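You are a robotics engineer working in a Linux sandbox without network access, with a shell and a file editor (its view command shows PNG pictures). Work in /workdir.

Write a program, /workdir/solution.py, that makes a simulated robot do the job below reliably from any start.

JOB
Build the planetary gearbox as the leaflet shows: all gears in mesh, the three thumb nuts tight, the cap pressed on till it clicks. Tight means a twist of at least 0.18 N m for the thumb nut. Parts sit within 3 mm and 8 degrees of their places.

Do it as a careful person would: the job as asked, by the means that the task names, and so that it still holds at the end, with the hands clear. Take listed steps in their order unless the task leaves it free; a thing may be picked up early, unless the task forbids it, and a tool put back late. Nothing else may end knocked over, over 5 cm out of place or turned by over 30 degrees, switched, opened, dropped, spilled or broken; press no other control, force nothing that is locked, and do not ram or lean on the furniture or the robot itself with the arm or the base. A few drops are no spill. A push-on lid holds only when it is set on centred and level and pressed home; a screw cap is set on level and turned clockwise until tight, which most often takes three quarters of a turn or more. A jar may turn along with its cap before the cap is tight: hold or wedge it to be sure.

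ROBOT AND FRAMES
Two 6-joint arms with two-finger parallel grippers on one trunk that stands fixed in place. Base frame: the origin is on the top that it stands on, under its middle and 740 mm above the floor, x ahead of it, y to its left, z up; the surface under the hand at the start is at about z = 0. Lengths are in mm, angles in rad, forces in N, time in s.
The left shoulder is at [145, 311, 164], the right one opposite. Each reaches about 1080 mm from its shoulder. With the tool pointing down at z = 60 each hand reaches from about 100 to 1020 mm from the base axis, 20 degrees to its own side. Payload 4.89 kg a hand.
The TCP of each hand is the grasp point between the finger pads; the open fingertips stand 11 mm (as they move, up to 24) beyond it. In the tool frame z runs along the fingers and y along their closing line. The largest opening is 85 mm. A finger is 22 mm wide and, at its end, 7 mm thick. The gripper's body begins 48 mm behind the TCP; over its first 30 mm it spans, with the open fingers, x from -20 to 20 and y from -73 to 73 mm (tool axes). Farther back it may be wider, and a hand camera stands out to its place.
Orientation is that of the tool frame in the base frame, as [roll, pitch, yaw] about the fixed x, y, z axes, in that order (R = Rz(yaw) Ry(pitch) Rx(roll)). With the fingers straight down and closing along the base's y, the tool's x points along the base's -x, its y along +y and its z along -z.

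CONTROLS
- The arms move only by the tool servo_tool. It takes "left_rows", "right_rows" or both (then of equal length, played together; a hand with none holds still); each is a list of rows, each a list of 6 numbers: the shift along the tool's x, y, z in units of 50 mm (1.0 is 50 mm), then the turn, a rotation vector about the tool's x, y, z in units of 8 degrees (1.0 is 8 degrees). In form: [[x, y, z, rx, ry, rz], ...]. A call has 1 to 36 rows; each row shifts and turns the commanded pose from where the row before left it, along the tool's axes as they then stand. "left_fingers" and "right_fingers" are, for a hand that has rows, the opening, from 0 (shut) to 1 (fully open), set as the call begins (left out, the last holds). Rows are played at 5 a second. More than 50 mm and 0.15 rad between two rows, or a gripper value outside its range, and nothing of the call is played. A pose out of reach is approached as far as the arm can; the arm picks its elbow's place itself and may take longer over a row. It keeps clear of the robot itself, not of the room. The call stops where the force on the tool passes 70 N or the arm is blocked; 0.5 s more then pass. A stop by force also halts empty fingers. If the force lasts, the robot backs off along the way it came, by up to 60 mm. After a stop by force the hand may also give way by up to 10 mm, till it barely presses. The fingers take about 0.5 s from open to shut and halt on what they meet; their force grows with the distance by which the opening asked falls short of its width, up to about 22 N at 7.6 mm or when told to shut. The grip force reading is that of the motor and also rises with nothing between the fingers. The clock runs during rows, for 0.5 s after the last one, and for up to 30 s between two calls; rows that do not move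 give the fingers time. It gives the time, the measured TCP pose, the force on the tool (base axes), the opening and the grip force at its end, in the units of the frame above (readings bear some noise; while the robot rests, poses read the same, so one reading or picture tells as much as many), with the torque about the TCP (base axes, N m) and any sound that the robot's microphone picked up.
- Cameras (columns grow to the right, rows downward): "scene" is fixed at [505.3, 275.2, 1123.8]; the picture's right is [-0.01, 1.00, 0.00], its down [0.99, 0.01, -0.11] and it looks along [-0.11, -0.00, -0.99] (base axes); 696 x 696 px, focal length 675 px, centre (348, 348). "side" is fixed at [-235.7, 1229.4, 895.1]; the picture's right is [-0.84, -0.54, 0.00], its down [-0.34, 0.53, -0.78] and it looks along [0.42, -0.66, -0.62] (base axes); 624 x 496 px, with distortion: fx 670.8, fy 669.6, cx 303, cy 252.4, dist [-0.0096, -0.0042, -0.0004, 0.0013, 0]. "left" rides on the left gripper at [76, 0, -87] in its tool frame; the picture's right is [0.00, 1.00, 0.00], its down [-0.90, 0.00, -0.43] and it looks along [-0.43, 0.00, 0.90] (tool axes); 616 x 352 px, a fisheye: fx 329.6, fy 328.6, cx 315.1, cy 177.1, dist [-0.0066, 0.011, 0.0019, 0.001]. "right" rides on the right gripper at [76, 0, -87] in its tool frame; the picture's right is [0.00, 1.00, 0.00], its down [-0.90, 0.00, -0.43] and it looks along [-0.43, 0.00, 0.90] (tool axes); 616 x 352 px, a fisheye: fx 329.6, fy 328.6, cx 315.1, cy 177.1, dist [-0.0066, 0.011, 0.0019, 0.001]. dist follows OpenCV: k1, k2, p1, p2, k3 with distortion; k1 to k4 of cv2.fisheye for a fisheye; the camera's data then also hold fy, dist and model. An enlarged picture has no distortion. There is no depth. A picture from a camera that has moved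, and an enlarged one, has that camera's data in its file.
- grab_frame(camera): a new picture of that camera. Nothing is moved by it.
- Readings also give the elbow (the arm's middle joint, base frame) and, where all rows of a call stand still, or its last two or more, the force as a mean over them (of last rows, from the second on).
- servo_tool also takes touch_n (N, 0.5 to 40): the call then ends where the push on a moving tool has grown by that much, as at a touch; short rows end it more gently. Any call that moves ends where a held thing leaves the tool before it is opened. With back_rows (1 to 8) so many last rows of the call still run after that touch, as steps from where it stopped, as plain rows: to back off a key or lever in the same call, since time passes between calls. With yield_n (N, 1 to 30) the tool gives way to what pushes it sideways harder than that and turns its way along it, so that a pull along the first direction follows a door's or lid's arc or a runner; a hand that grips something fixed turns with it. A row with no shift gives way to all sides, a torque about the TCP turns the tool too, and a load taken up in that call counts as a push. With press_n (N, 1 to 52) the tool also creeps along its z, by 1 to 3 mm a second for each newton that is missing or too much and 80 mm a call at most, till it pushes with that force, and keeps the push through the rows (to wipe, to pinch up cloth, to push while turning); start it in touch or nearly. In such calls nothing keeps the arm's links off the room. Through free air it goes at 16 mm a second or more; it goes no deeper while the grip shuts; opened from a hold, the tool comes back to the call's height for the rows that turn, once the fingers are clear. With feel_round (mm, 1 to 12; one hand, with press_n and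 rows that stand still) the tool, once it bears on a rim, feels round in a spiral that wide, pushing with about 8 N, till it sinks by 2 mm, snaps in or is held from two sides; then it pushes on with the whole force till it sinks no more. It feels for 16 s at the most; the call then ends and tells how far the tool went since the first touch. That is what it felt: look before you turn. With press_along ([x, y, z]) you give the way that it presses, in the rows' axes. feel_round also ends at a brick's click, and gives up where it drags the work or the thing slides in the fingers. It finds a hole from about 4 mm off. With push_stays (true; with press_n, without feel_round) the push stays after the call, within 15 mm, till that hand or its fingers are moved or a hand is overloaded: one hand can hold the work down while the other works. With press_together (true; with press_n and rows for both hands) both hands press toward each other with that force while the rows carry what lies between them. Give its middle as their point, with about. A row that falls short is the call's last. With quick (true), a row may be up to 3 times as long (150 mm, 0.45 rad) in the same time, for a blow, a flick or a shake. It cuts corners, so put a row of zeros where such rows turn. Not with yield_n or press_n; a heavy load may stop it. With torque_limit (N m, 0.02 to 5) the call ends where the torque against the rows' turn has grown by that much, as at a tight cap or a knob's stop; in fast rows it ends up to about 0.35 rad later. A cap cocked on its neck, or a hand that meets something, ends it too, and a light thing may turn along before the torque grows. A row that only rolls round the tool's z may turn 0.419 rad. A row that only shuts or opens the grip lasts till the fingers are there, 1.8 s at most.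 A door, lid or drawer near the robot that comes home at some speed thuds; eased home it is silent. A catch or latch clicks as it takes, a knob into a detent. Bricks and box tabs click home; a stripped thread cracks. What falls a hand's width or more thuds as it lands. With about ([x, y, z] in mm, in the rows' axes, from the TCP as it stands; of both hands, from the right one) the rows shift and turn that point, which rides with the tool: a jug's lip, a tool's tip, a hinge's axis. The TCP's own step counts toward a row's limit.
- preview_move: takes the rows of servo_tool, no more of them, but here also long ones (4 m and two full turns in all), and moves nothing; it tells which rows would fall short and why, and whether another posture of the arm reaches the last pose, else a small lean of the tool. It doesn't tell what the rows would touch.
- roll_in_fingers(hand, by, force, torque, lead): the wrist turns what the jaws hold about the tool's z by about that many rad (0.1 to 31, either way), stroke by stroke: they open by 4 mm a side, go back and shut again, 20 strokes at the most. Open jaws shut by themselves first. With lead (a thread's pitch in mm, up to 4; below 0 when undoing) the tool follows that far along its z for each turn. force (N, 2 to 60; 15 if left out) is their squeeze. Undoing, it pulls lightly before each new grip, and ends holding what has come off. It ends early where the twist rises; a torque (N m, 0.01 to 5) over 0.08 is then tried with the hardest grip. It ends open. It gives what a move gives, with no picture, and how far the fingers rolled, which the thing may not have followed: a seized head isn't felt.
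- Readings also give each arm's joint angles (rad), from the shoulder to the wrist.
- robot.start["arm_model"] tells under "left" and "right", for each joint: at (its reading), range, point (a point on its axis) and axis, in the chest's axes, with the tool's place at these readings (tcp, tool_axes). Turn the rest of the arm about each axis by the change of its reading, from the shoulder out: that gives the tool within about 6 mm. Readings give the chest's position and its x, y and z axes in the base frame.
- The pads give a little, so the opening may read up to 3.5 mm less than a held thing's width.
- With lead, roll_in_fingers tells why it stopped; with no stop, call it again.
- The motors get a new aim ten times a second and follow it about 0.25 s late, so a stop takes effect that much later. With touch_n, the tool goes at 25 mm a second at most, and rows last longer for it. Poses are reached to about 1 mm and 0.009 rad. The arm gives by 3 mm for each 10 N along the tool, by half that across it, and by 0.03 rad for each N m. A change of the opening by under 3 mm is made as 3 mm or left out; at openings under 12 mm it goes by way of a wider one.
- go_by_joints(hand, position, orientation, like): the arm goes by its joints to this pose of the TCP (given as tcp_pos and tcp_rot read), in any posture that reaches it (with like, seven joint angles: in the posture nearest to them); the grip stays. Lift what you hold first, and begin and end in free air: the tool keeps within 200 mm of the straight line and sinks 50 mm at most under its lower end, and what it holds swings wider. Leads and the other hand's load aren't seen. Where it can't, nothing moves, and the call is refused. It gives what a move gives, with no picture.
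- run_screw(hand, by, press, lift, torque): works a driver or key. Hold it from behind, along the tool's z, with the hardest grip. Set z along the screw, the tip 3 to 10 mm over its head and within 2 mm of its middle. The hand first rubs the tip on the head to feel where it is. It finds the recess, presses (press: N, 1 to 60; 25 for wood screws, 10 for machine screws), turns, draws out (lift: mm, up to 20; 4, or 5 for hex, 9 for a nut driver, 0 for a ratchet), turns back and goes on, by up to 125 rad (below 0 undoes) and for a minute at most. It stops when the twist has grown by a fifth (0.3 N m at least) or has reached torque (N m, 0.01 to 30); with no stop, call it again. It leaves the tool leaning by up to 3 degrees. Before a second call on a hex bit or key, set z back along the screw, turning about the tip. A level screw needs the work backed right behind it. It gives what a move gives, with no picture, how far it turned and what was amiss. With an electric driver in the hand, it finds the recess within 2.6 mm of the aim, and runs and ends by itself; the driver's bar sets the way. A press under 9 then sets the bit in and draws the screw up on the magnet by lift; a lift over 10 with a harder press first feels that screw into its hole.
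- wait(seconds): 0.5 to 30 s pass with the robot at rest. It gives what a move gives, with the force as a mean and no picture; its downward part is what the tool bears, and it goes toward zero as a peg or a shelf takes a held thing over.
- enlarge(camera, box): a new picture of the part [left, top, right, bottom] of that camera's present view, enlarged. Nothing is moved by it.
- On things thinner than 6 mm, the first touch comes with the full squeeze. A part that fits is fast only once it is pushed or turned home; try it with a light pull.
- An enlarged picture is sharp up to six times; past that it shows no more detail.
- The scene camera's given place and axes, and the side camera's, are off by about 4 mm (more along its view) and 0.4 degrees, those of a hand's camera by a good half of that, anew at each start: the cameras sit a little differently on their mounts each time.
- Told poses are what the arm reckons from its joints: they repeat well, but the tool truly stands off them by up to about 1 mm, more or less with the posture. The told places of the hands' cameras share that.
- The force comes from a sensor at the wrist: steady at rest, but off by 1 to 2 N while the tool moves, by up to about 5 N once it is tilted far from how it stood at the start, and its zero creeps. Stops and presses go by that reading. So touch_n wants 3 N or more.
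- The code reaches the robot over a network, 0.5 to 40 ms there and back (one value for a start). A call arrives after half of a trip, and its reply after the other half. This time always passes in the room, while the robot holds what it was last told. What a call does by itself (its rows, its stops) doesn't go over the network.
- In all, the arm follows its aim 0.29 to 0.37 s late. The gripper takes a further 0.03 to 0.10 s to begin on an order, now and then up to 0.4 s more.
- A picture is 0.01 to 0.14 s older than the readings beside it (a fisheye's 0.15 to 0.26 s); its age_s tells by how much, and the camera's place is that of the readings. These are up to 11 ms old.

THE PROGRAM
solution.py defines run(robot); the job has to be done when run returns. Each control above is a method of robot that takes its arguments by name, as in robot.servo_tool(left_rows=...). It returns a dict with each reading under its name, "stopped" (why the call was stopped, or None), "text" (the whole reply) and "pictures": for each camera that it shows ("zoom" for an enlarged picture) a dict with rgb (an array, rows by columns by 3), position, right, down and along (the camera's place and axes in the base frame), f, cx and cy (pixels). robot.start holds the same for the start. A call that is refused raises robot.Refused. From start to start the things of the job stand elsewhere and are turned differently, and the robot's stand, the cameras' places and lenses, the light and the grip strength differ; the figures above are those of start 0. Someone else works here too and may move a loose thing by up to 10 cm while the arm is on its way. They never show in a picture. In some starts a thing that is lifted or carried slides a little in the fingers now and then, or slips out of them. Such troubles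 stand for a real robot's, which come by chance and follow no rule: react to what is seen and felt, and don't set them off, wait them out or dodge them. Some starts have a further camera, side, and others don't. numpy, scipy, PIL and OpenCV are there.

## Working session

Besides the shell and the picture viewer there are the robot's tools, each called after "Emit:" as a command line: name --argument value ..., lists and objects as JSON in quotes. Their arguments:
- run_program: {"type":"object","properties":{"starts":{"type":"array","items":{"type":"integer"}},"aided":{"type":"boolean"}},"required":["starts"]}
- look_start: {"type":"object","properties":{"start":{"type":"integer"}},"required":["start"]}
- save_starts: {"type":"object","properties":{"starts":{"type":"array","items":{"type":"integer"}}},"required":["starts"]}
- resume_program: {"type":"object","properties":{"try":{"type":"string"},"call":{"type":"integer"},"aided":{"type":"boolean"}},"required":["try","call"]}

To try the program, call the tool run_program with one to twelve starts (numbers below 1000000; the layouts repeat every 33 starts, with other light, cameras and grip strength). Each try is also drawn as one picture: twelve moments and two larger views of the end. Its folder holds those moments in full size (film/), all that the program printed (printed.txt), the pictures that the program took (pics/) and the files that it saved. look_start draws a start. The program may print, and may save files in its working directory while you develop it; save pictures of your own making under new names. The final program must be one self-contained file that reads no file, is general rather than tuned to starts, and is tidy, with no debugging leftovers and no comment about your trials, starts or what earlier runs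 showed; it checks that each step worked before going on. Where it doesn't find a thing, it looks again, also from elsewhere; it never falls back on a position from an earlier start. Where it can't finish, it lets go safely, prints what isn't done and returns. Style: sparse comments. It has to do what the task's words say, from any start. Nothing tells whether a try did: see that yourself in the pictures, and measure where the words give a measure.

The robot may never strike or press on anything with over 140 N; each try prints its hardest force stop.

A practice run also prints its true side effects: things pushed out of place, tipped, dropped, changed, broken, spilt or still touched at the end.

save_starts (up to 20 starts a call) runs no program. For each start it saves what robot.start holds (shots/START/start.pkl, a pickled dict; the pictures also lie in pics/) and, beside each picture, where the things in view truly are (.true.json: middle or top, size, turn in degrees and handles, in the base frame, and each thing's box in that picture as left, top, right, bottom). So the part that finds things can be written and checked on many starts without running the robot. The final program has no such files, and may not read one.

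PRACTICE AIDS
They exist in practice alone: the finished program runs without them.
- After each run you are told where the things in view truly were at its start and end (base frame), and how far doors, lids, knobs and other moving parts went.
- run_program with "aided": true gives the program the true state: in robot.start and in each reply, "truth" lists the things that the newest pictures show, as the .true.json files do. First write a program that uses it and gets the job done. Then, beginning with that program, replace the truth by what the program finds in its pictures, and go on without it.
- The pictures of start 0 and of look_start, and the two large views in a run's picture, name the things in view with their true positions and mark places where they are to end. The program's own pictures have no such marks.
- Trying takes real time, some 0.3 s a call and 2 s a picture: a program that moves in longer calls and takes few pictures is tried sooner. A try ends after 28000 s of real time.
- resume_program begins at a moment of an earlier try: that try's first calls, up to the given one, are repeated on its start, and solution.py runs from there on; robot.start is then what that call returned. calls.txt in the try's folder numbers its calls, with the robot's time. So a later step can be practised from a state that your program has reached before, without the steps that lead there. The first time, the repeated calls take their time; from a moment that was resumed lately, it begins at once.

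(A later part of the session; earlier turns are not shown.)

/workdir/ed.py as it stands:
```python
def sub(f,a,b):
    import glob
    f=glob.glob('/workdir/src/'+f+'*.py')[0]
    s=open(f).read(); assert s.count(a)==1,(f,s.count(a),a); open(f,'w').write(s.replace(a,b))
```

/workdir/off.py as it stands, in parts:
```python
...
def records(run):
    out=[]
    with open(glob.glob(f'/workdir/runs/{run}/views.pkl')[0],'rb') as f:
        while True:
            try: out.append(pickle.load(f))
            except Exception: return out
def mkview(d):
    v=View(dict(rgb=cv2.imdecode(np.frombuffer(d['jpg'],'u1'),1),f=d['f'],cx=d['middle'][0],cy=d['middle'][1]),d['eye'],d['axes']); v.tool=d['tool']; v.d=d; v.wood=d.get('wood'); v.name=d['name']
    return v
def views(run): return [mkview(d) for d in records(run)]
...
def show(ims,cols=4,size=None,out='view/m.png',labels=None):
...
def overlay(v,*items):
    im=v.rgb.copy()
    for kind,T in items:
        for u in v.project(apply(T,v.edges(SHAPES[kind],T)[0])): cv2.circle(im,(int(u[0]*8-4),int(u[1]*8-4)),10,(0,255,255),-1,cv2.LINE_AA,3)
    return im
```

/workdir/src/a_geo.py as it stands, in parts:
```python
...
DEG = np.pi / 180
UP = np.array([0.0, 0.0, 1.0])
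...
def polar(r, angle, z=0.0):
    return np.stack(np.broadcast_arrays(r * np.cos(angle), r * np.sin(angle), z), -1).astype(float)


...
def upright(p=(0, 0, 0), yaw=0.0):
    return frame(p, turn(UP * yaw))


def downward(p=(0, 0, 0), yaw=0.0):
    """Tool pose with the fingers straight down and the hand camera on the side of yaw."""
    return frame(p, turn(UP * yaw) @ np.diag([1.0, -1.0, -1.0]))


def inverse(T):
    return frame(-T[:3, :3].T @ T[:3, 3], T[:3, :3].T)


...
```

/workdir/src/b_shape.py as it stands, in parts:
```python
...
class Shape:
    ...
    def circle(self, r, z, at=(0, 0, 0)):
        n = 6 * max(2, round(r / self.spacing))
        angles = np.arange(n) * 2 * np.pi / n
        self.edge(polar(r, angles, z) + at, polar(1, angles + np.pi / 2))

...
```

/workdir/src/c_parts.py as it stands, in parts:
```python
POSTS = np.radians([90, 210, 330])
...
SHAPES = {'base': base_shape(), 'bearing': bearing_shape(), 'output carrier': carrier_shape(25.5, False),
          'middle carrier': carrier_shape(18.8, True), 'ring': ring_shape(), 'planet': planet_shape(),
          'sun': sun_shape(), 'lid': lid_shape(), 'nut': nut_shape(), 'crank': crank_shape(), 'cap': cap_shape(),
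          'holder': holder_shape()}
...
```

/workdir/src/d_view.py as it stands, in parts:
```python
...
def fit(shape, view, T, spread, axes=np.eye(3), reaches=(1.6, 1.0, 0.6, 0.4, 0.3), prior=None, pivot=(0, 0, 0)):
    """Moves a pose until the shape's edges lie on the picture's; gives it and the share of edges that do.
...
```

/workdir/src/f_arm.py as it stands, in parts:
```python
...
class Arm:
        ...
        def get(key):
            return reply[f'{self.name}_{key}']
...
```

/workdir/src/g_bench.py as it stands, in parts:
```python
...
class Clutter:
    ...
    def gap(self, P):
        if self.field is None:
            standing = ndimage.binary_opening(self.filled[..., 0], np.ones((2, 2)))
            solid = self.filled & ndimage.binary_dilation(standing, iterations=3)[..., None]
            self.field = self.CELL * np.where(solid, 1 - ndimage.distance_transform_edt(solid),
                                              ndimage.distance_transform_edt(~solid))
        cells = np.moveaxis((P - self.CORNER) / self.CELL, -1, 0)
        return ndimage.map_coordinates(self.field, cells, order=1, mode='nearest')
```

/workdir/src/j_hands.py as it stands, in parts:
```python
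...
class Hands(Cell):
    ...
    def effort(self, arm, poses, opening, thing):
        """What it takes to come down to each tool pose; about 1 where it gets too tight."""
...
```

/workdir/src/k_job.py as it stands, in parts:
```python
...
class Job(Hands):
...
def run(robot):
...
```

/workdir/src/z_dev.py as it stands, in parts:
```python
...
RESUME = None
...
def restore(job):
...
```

View /workdir/runs/012_start1/film.png

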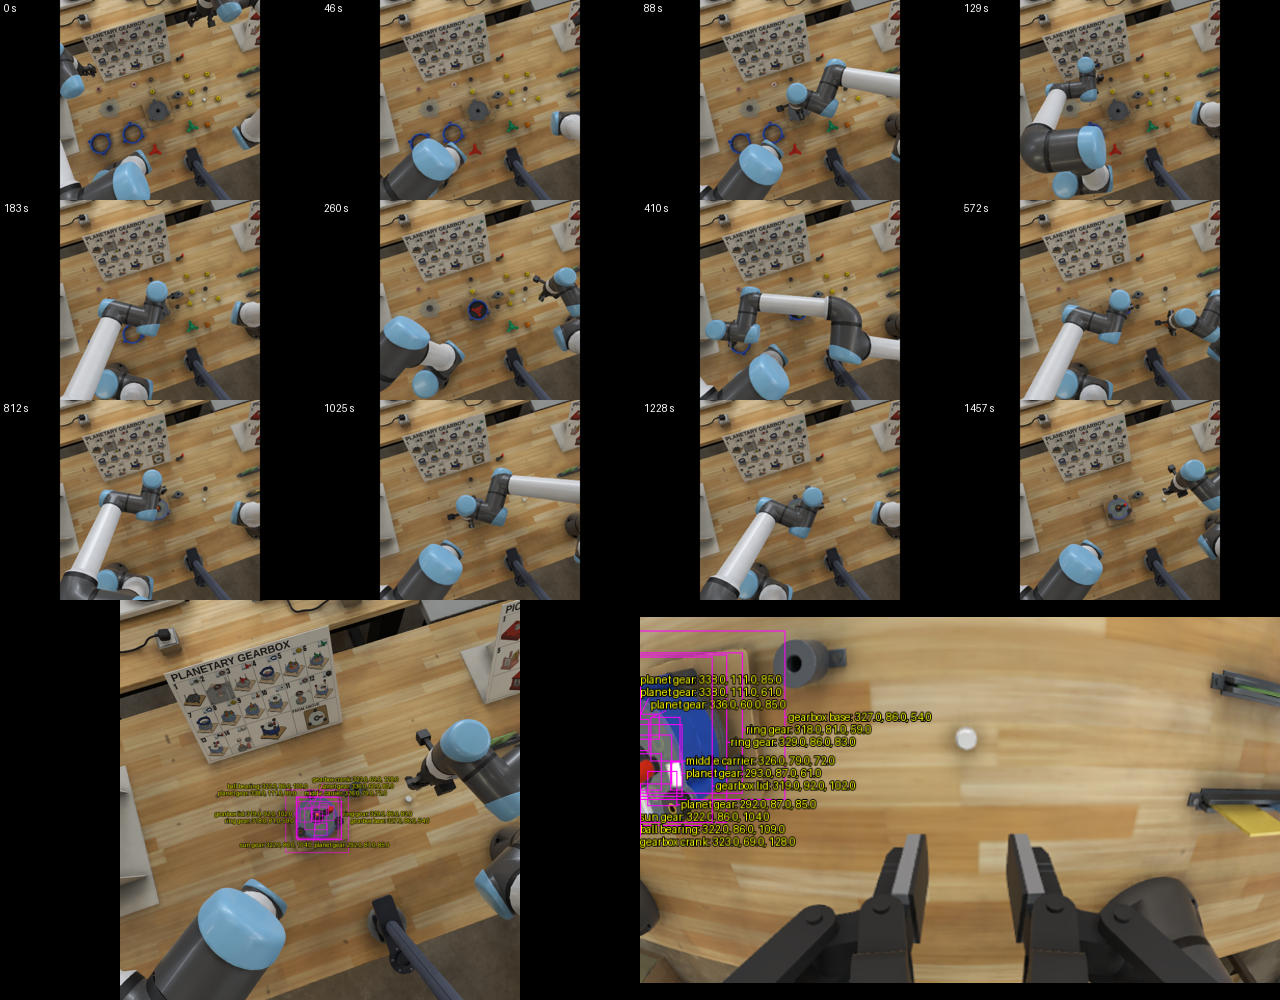

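```bash
cd /workdir; grep -E "STEP|TROUBLE|lower|pushed|inspect|roll|fetch" runs/012_start1/log.txt | cut -c1-420 | sed 's/np.float64//g'
```

```text
  185 === STEP 0 bearing call 80
  185 fetch bearing left [519.32 169.75  -0.25] cost 0.96 unavoidable 0.21 [(0.96), (1.4), (3.01), (10.76)]
  232   lower 0 left [-0.1   0.12  0.94]
  238 inspect 60 bearing 0.82 [-0.19 -0.03 -0.41] [-0.54  0.45  0.  ]
  249   pushed [-0.21 -0.17  0.41]
  253 inspect 61 bearing 0.82 [-0.17 -0.13 -0.2 ] [-0.3   0.22 -0.  ]
  253 === STEP 1 output carrier call 106
  253 fetch output carrier left [120.24 172.21   1.74] cost 0.03 unavoidable 0.09 [(0.03), (0.26)]
  295   lower 0 left [-0.19 -0.31  0.14]
  301 inspect 69 output carrier 0.83 [-0.02 -0.03  0.4 ] [0.17 0.06 0.09]
  301 === STEP 2 ring call 126
  301 fetch ring left [246.83 261.57   0.5 ] cost 0.04 unavoidable 0.15 [(1.07), (0.04), (0.43), (0.28)]
  353   lower 0 left [ 0.81 -0.06  0.03]
  361 inspect 77 ring 0.74 [ 0.24  0.08 -0.02] [ 0.01  0.15 -0.11]
  361 === STEP 3 planet call 145
  361 fetch planet right [ 276.73 -265.18   -0.78] cost 0.13 unavoidable 0.18 [(0.13), (0.17), (0.21), (0.25), (0.31), (0.26), (0.26), (0.14), (0.14), (0.18), (3.0), (0.13)]
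  416   lower 0 left [-0.2   0.05  0.1 ]
  421 inspect 84 planet 0.71 [-0.2   0.08  0.18] [ 0.01  0.06 -0.34]
  421 === STEP 4 planet call 166
  421 fetch planet left [444.06  80.96   1.76] cost 0.13 unavoidable 0.23 [(0.13), (0.17), (0.21), (0.25), (0.31), (0.3), (0.18), (0.19), (0.23), (3.04)]
  462   lower 0 left [-0.    0.29  0.2 ]
  469 inspect 91 planet 0.71 [-0.48 -0.08  0.11] [ 0.58 -0.05 -0.19]
  469 === STEP 5 planet call 186
  469 fetch planet right [ 305.11 -101.64    1.1 ] cost 0.16 unavoidable 0.24 [(0.17), (0.21), (0.25), (0.31), (0.16), (0.17), (0.2), (3.02)]
  525   lower 0 left [-0.16  0.35  0.12]
  533 inspect 98 planet 0.73 [-0.25  0.27  0.21] [-0.16  0.07 -0.02]
  533 === STEP 6 middle carrier call 207
  533 fetch middle carrier left [175.64 -60.99   1.46] cost 0.12 unavoidable 0.09 [(0.12), (0.15)]
  585   lower 0 left [ 0.55 -0.53  0.22]
  596 inspect 106 middle carrier 0.81 [ 0.25 -0.52  0.43] [0.18 0.15 0.14]
  596 === STEP 7 ring call 228
  596 fetch ring right [253.14 444.79   0.36] cost 0.5 unavoidable 0.08 [(1.21), (0.5)]
  645   lower 0 left [-0.55 -0.3   0.48]
  652 inspect 114 ring 0.74 [-0.07 -0.39  0.61] [-0.14  0.1  -0.21]
  652 === STEP 8 planet call 249
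  652 fetch planet right [ 368.39 -139.89    1.58] cost 0.14 unavoidable 0.42 [(0.21), (0.25), (0.31), (0.14), (0.18), (3.0)]
  701   lower 0 left [0.08 0.02 0.24]
  708 inspect 121 planet 0.69 [-0.16  0.26 -0.  ] [0.19 0.22 0.53]
  708 === STEP 9 planet call 269
  708 fetch planet right [ 470.41 -142.52    1.81] cost 0.23 unavoidable 0.23 [(0.25), (0.31), (0.23), (3.04)]
  758   lower 0 left [-0.12 -0.2   0.12]
  765 inspect 128 planet 0.7 [-0.26 -0.23  0.2 ] [0.   0.04 0.06]
  765 === STEP 10 planet call 290
  765 fetch planet left [ 439.22 -263.87    0.55] cost 0.31 unavoidable 0.27 [(0.31), (3.02)]
  821   lower 0 left [ 0.86  0.27 -0.06]
  838 inspect 136 planet 0.74 [ 0.43  0.54 -0.2 ] [-0.01  0.25 -0.14]
  838 === STEP 11 sun call 312
  839 fetch sun right [ 157.57 -152.59    0.06] cost 0.12 unavoidable 0.09 [(0.17), (0.12)]
  904   lower 0 left [1.15 0.37 0.36]
  913 inspect 143 sun 0.59 [-0.04  0.07 -1.79] [-0.11 -0.7  -0.21]
  913 === STEP 12 lid call 333
  913 fetch lid left [427.88 344.03   1.19] cost 0.07 unavoidable 0.09 [(0.07), (0.44)]
  975   lower 0 left [0.04 0.1  0.04]
  982 inspect 151 lid 0.81 [-0.35  0.06 -0.03] [-0.03 -0.12 -0.09]
  982 === STEP 13 bearing call 353
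  982 fetch bearing left [560.09 376.8   -2.29] cost 1.4 unavoidable 0.38 [(1.4), (10.76)]
 1020 TROUBLE the bearing had to be moved first
 1023 fetch bearing left [450.35 424.68  -0.67] cost 0.74 unavoidable 0.38 [(0.74), (6.68)]
 1071   lower 0 left [-0.47 -0.21 -0.61]
 1080 inspect 162 bearing 0.89 [ 0.51 -0.45 -2.35] [ 0.24 -0.89 -0.  ]
 1104   pushed [-0.32 -0.54  0.71]
 1110 inspect 163 bearing 0.88 [ 0.02 -0.46 -1.41] [-1.06  0.02  0.01]
 1110 === STEP 14 nut call 395
 1110 fetch nut left [310.18 -26.92   1.67] cost 0.13 unavoidable 0.11 [(0.13), (0.22), (3.03), (0.25), (0.19), (0.35), (0.71), (0.15)]
 1171   lower 0 left [ 0.47  0.05 -1.15]
 1370   roll [381.5  90.2 135. ] 3.21 [-0.6  0.1  0.2] [-0.03 -0.1   0.01] 38.0 None fingers rolled: 20.769 | strokes: 7
 1542   roll [382.2  91.3 132.4] 3.15 [ 0.   0.3 -0.3] [-0.07  0.01  0.02] 38.0 None fingers rolled: 15.708 | strokes: 6
 1701   roll [382.9  92.  131.5] -178.3 [-0.1 -0.4 -0.2] [0.03 0.   0.03] 38.0 the twist at the wrist rose to the torque asked for fingers rolled: 7.069 | strokes: 5 | stopped: the twist at the wrist rose to the torque asked for
 1709 inspect 170 nut 0.34 [0.14 0.23 5.69] [-0.17  0.27  4.45]
 1709 === STEP 15 nut call 418
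 1709 fetch nut right [ 358.04 -214.81   -0.83] cost 0.19 unavoidable 0.07 [(0.22), (3.03), (0.25), (0.4), (0.76), (0.19)]
 1768   lower 0 left [-0.93 -0.31 -0.21]
 1962   roll [291.2 143.  136.4] 84.22 [ 0.5 -1.1  1.3] [0.16 0.07 0.  ] 38.0 None fingers rolled: 15.708 | strokes: 6
 2192   roll [290.5 142.6 134.6] 84.63 [ 0.8 -0.6  0.2] [0.08 0.13 0.  ] 38.0 None fingers rolled: 15.708 | strokes: 6
 2336   roll [290.4 144.  134.3] 108.23 [ 0.3 -1.2  0.5] [0.15 0.05 0.02] 38.0 the twist at the wrist rose to the torque asked for fingers rolled: 5.76 | strokes: 4 | stopped: the twist at the wrist rose to the torque asked for
 2343 inspect 178 nut 0.19 [-0.3  -0.1  -0.37] [-0.67  0.75 -0.38]
 2343 === STEP 16 nut call 443
 2343 fetch nut left [516.41  66.46   1.01] cost 0.22 unavoidable 0.1 [(0.22), (3.03), (0.31), (0.67)]
 2395   lower 0 left [-0.18  0.07  0.3 ]
 2587   roll [290.8  36.7 133.5] -11.63 [0.5 0.  0.5] [-0.03  0.06  0.04] 38.0 None fingers rolled: 18.151 | strokes: 7
 2768   roll [289.4  36.2 130.7] -10.83 [ 0.5 -0.1  0.9] [0.01 0.06 0.06] 38.0 None fingers rolled: 15.708 | strokes: 6
 2892   roll [289.4  36.3 129.6] 131.89 [-0.2 -0.4  0.6] [ 0.05 -0.03  0.05] 38.0 the twist at the wrist rose to the torque asked for fingers rolled: 4.381 | strokes: 4 | stopped: the twist at the wrist rose to the torque asked for
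 2900 inspect 185 nut 0.02 [-0.09 -0.33 -0.42] [ 0.83 -0.25  2.69]
 2900 === STEP 17 crank call 466
 2900 fetch crank right [ 583.2  -124.93   -1.31] cost 0.85 unavoidable 0.09 [(3.25), (0.85)]
 2964   lower 0 left [-0.26 -0.08 -0.35]
 2974 inspect 194 crank 0.56 [ 0.27 -0.96  1.55] [ 0.35  0.43 -0.86]
 2974 === STEP 18 cap call 488
 2974 fetch cap right [ 299.89 -189.73   -1.12] cost 0.13 unavoidable 0.09 [(0.22), (0.13)]
 2992 TROUBLE the cap is not where it was seen
 3002 fetch cap right [ 296.64 -188.9    -1.85] cost 0.13 unavoidable 0.09 [(0.22), (0.13)]
 3014 TROUBLE the cap is not where it was seen
 3026 fetch cap right [ 296.67 -188.96   -2.07] cost 0.13 unavoidable 0.09 [(0.22), (0.13)]
 3041 TROUBLE the cap is not where it was seen
 3050 fetch cap right [ 296.66 -188.94   -2.01] cost 0.13 unavoidable 0.09 [(0.22), (0.13)]
 3065 TROUBLE the cap is not where it was seen
 3076 fetch cap right [ 296.65 -188.91   -1.91] cost 0.13 unavoidable 0.09 [(0.22), (0.13)]
 3088 TROUBLE the cap is not where it was seen
 3096 fetch cap right [ 296.65 -188.92   -1.94] cost 0.13 unavoidable 0.09 [(0.22), (0.13)]
 3107 TROUBLE the cap is not where it was seen
 3115 fetch cap right [ 296.65 -188.93   -1.96] cost 0.13 unavoidable 0.09 [(0.22), (0.13)]
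 3125 TROUBLE the cap is not where it was seen
```

```bash
cd /workdir && cat > v.py <<'E'
from off import *
# v.py COLS SIZE run n n n [run n ...] ; n with + gets overlay
ims=[];lab=[];R={}
for a in sys.argv[3:]:
    if 'start' in a: R={d['n']:d for d in records(a)}; run=a; continue
    d=R[int(a.rstrip('+'))]; v=mkview(d)
    ims.append(overlay(v,*([(d['kind'],d['pose'])] if 'kind' in d else [])) if a.endswith('+') else v.rgb); lab.append(f"{run[9:]} {d['n']} {d['name']} {d.get('kind','')}")
show(ims,int(sys.argv[1]),int(sys.argv[2]),labels=lab)
E
grep -E "locate .* cap" runs/012_start1/log.txt | head -2; python3 v.py 4 380 012_start1 170+ 178 185 192 193 194+ 196+ 163+; grep -E "TROUBLE|fetch|bring|put down|locate|hold" runs/012_start2/log.txt | cut -c1-220 | sed 's/np.float64//g' | head -24
```

```text
 2986 locate 196 cap 0.71 0.71 moved [0.04 2.96 0.65] free z -0.85 tilt 0.66 [ 299.93 -186.77   -0.47] -0.0
 2992 locate 197 cap 0.46 0.47 moved [-0.03  0.41 -0.07] free z -0.93 tilt 0.64 [ 299.9  -186.36   -0.54] -0.0
   27 examine 8 left [351.06 -46.01   7.5 ] [('lid', 0.15), ('holder', 0.85)] [380.22 -44.64   3.02] -0.0
  168 fetch bearing left [455.78 484.61  -1.  ] cost 1.95 unavoidable 0.22 [(1.95), (5.4), (30.52), (47.72)]
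  168 bring out bearing left 0.27 [32. -0.  0.]
  182 locate 49 bearing 0.83 0.82 moved [-2.74  0.51  0.64] free z -0.49 tilt 0.09 [453.04 485.12  -0.36] 0.0
  186 locate 50 bearing 0.65 0.62 moved [0.17 0.3  0.14] free z -0.29 tilt 1.15 [453.21 485.42  -0.21] -0.0
  195 hold 51 bearing 0.6 0.65 [-0.44 -0.1   0.24 -0.09 -0.16 -0.  ] [-0.84 -0.09  1.23 -0.5   0.81  0.  ]
  195 put down bearing 0.09 [420.36 442.48  28.44]
  210 TROUBLE the bearing had to be moved first
  215 fetch bearing left [424.96 450.52  -0.72] cost 2.75 unavoidable 0.22 [(2.75), (5.4), (10.66), (47.72)]
  215 bring out bearing left 0.11 [15.45 -4.14  0.  ]
  222 locate 53 bearing 0.83 0.82 moved [-0.69 -1.03 -0.08] free z -2.12 tilt 0.88 [424.27 449.5   -0.8 ] -29.94
  227 locate 54 bearing 0.66 0.66 moved [-0.06 -0.18  0.58] free z -0.5 tilt 0.37 [424.21 449.32  -0.22] -29.94
  236 hold 55 bearing 0.59 0.61 [-0.38 -0.07  0.39 -0.03 -0.36 -0.  ] [-1.16 -0.08  1.55  0.56 -0.59  0.02]
  236 put down bearing 0.09 [422.56 447.72  26.72]
  251 TROUBLE the bearing had to be moved first
  254 fetch bearing left [425.32 449.95  -0.62] cost 2.76 unavoidable 0.22 [(2.76), (5.4), (10.78), (47.72)]
  255 bring out bearing left 0.11 [15.45 -4.14  0.  ]
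  261 locate 57 bearing 0.83 0.81 moved [ 0.21  0.17 -0.22] free z -1.66 tilt 0.49 [425.53 450.11  -0.83] -29.88
  265 locate 58 bearing 0.66 0.65 moved [-0.5  -0.26  0.49] free z -0.6 tilt 0.29 [425.04 449.86  -0.34] -29.88
  274 hold 59 bearing 0.59 0.62 [-0.36 -0.09  0.33 -0.13 -0.4  -0.  ] [-1.09 -0.08  1.46  0.27 -0.63  0.01]
  274 put down bearing 0.09 [422.02 447.16  28.6 ]
  285 TROUBLE the bearing had to be moved first
  287 fetch bearing left [425.03 449.79  -0.4 ] cost 2.8 unavoidable 0.22 [(2.8), (5.4), (10.83), (47.72)]
  287 bring out bearing left 0.11 [15.45 -4.14  0.  ]
```

View /workdir/view/m.png

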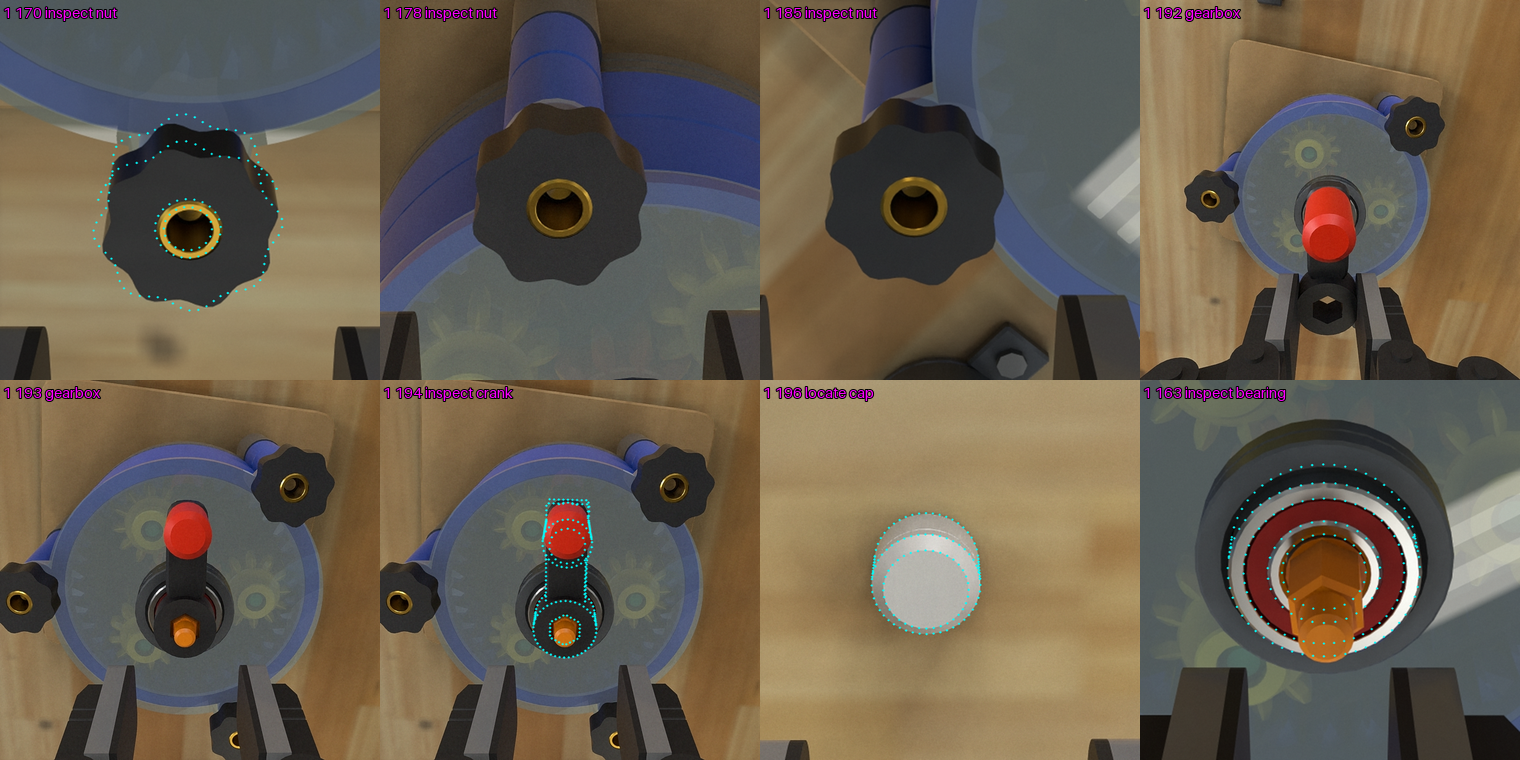

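```bash
cd /workdir && cat >> off.py <<'E'
import zlib
class Fake:
    class Refused(Exception): pass
def job_at(run,k):
    global RESUME
    f=open(f'/workdir/runs/{run}/states.pkl','rb')
    while True:
        done,n,blob=pickle.load(f)
        if done==k: break
    r=Fake(); r.saved=pickle.loads(zlib.decompress(blob)); r.start=r.now=r.saved['start']
    j=Job(r); RESUME=1; restore(j); RESUME=None
    for a in j.arms: a.pose=a.goal
    return j
def cmap(j):
    j.clutter.gap(np.zeros((1,3))); s=j.clutter.field<=0
    h=(s*np.arange(1,31)).max(2); im=cv2.applyColorMap((h*11).clip(0,255).astype('u1'),cv2.COLORMAP_JET)[...,::-1].copy(); im[h==0]=30
    im=cv2.resize(im,None,fx=5,fy=5,interpolation=cv2.INTER_NEAREST)
    def px(p): return (int((p[1]+1120)/14*5+2),int((p[0]+80)/14*5+2))
    for t in j.things: cv2.circle(im,px(t.place),int(t.shape.radius/14*5),(255,255,255),1)
    for a in j.arms: cv2.circle(im,px(a.foot),27,(255,0,255),1)
    return im[::-1,::-1].copy()
E
cat > t.py <<'E'
from off import *
for v in views('012_start1'):
    if v.d['n'] in (192,193):
        G=v.d['pose']
        for p in polar(60,POSTS,99):
            T,s=max((fit(SHAPES['nut'],v,G@upright(p+UP*z,a*DEG),(.3,.3,3,0,0,5)) for a in range(0,45,9) for z in (0,3)),key=lambda m:m[1])
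            print(v.d['n'],round(s,2),(inverse(G)@T)[:3,3]-p)
ims=[]
for r in ('012_start1','012_start2'):
    j=job_at(r,0); ims.append(cmap(j))
show(ims,1)
E
python3 t.py
```

```text
192 0.89 [ 0.04  0.87 -0.93]
192 -0.01 [-0.14  0.4   0.23]
192 0.87 [-0.95  0.24 -0.97]
193 0.89 [ 0.19  0.94 -1.31]
193 0.41 [ 0.01  0.93 -0.92]
193 0.85 [ 0.02  0.65 -1.09]
```

View /workdir/view/m.png

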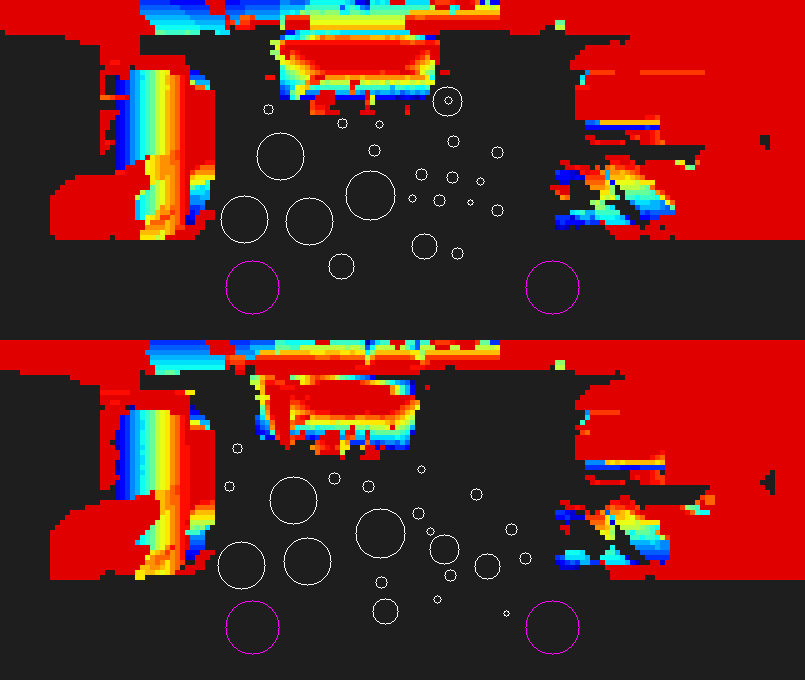

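```bash
cd /workdir && python3 - <<'E'
from ed import sub
sub('g_',"""            standing = ndimage.binary_opening(self.filled[..., 0], np.ones((2, 2)))
            solid = self.filled & ndimage.binary_dilation(standing, iterations=3)[..., None]
""","""            solid = self.filled.copy()
            solid[..., 0] = ndimage.binary_opening(solid[..., 0], np.ones((2, 2)))
            for level in range(1, solid.shape[2]):
                solid[..., level] &= ndimage.maximum_filter(solid[..., level - 1], 3)
""")
E
cat > t.py <<'E'
from off import *
ims=[]
for r in ('012_start1','012_start2'):
    j=job_at(r,0); im=cmap(j)
    for a in j.arms:
        im2=im.copy()
        S=np.mgrid[0:700:28,-700:700:28,26:27].reshape(3,-1).T
        P=np.array([[downward(s,y*DEG) for y in range(0,360,60)] for s in S])
        th=j.things; j.things=[t for t in th if t.fitted]; t0=time.time()
        c=np.concatenate([j.effort(a,p,30,None) for p in np.array_split(P,10)]).min(1); j.things=th; print(time.time()-t0)
        for s,k in zip(S,c):
            u,v=im.shape[1]-int((s[1]+1120)/14*5+2),im.shape[0]-int((s[0]+80)/14*5+2)
            if k<2: cv2.circle(im2,(u,v),2,(0,255,0) if k<.6 else (255,255,0) if k<1.3 else (255,120,0),-1)
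        ims.append(im2)
show(ims,2)
E
python3 t.py
```

```text
0.7046809196472168
0.6878588199615479
0.6799356937408447
0.6505041122436523
```

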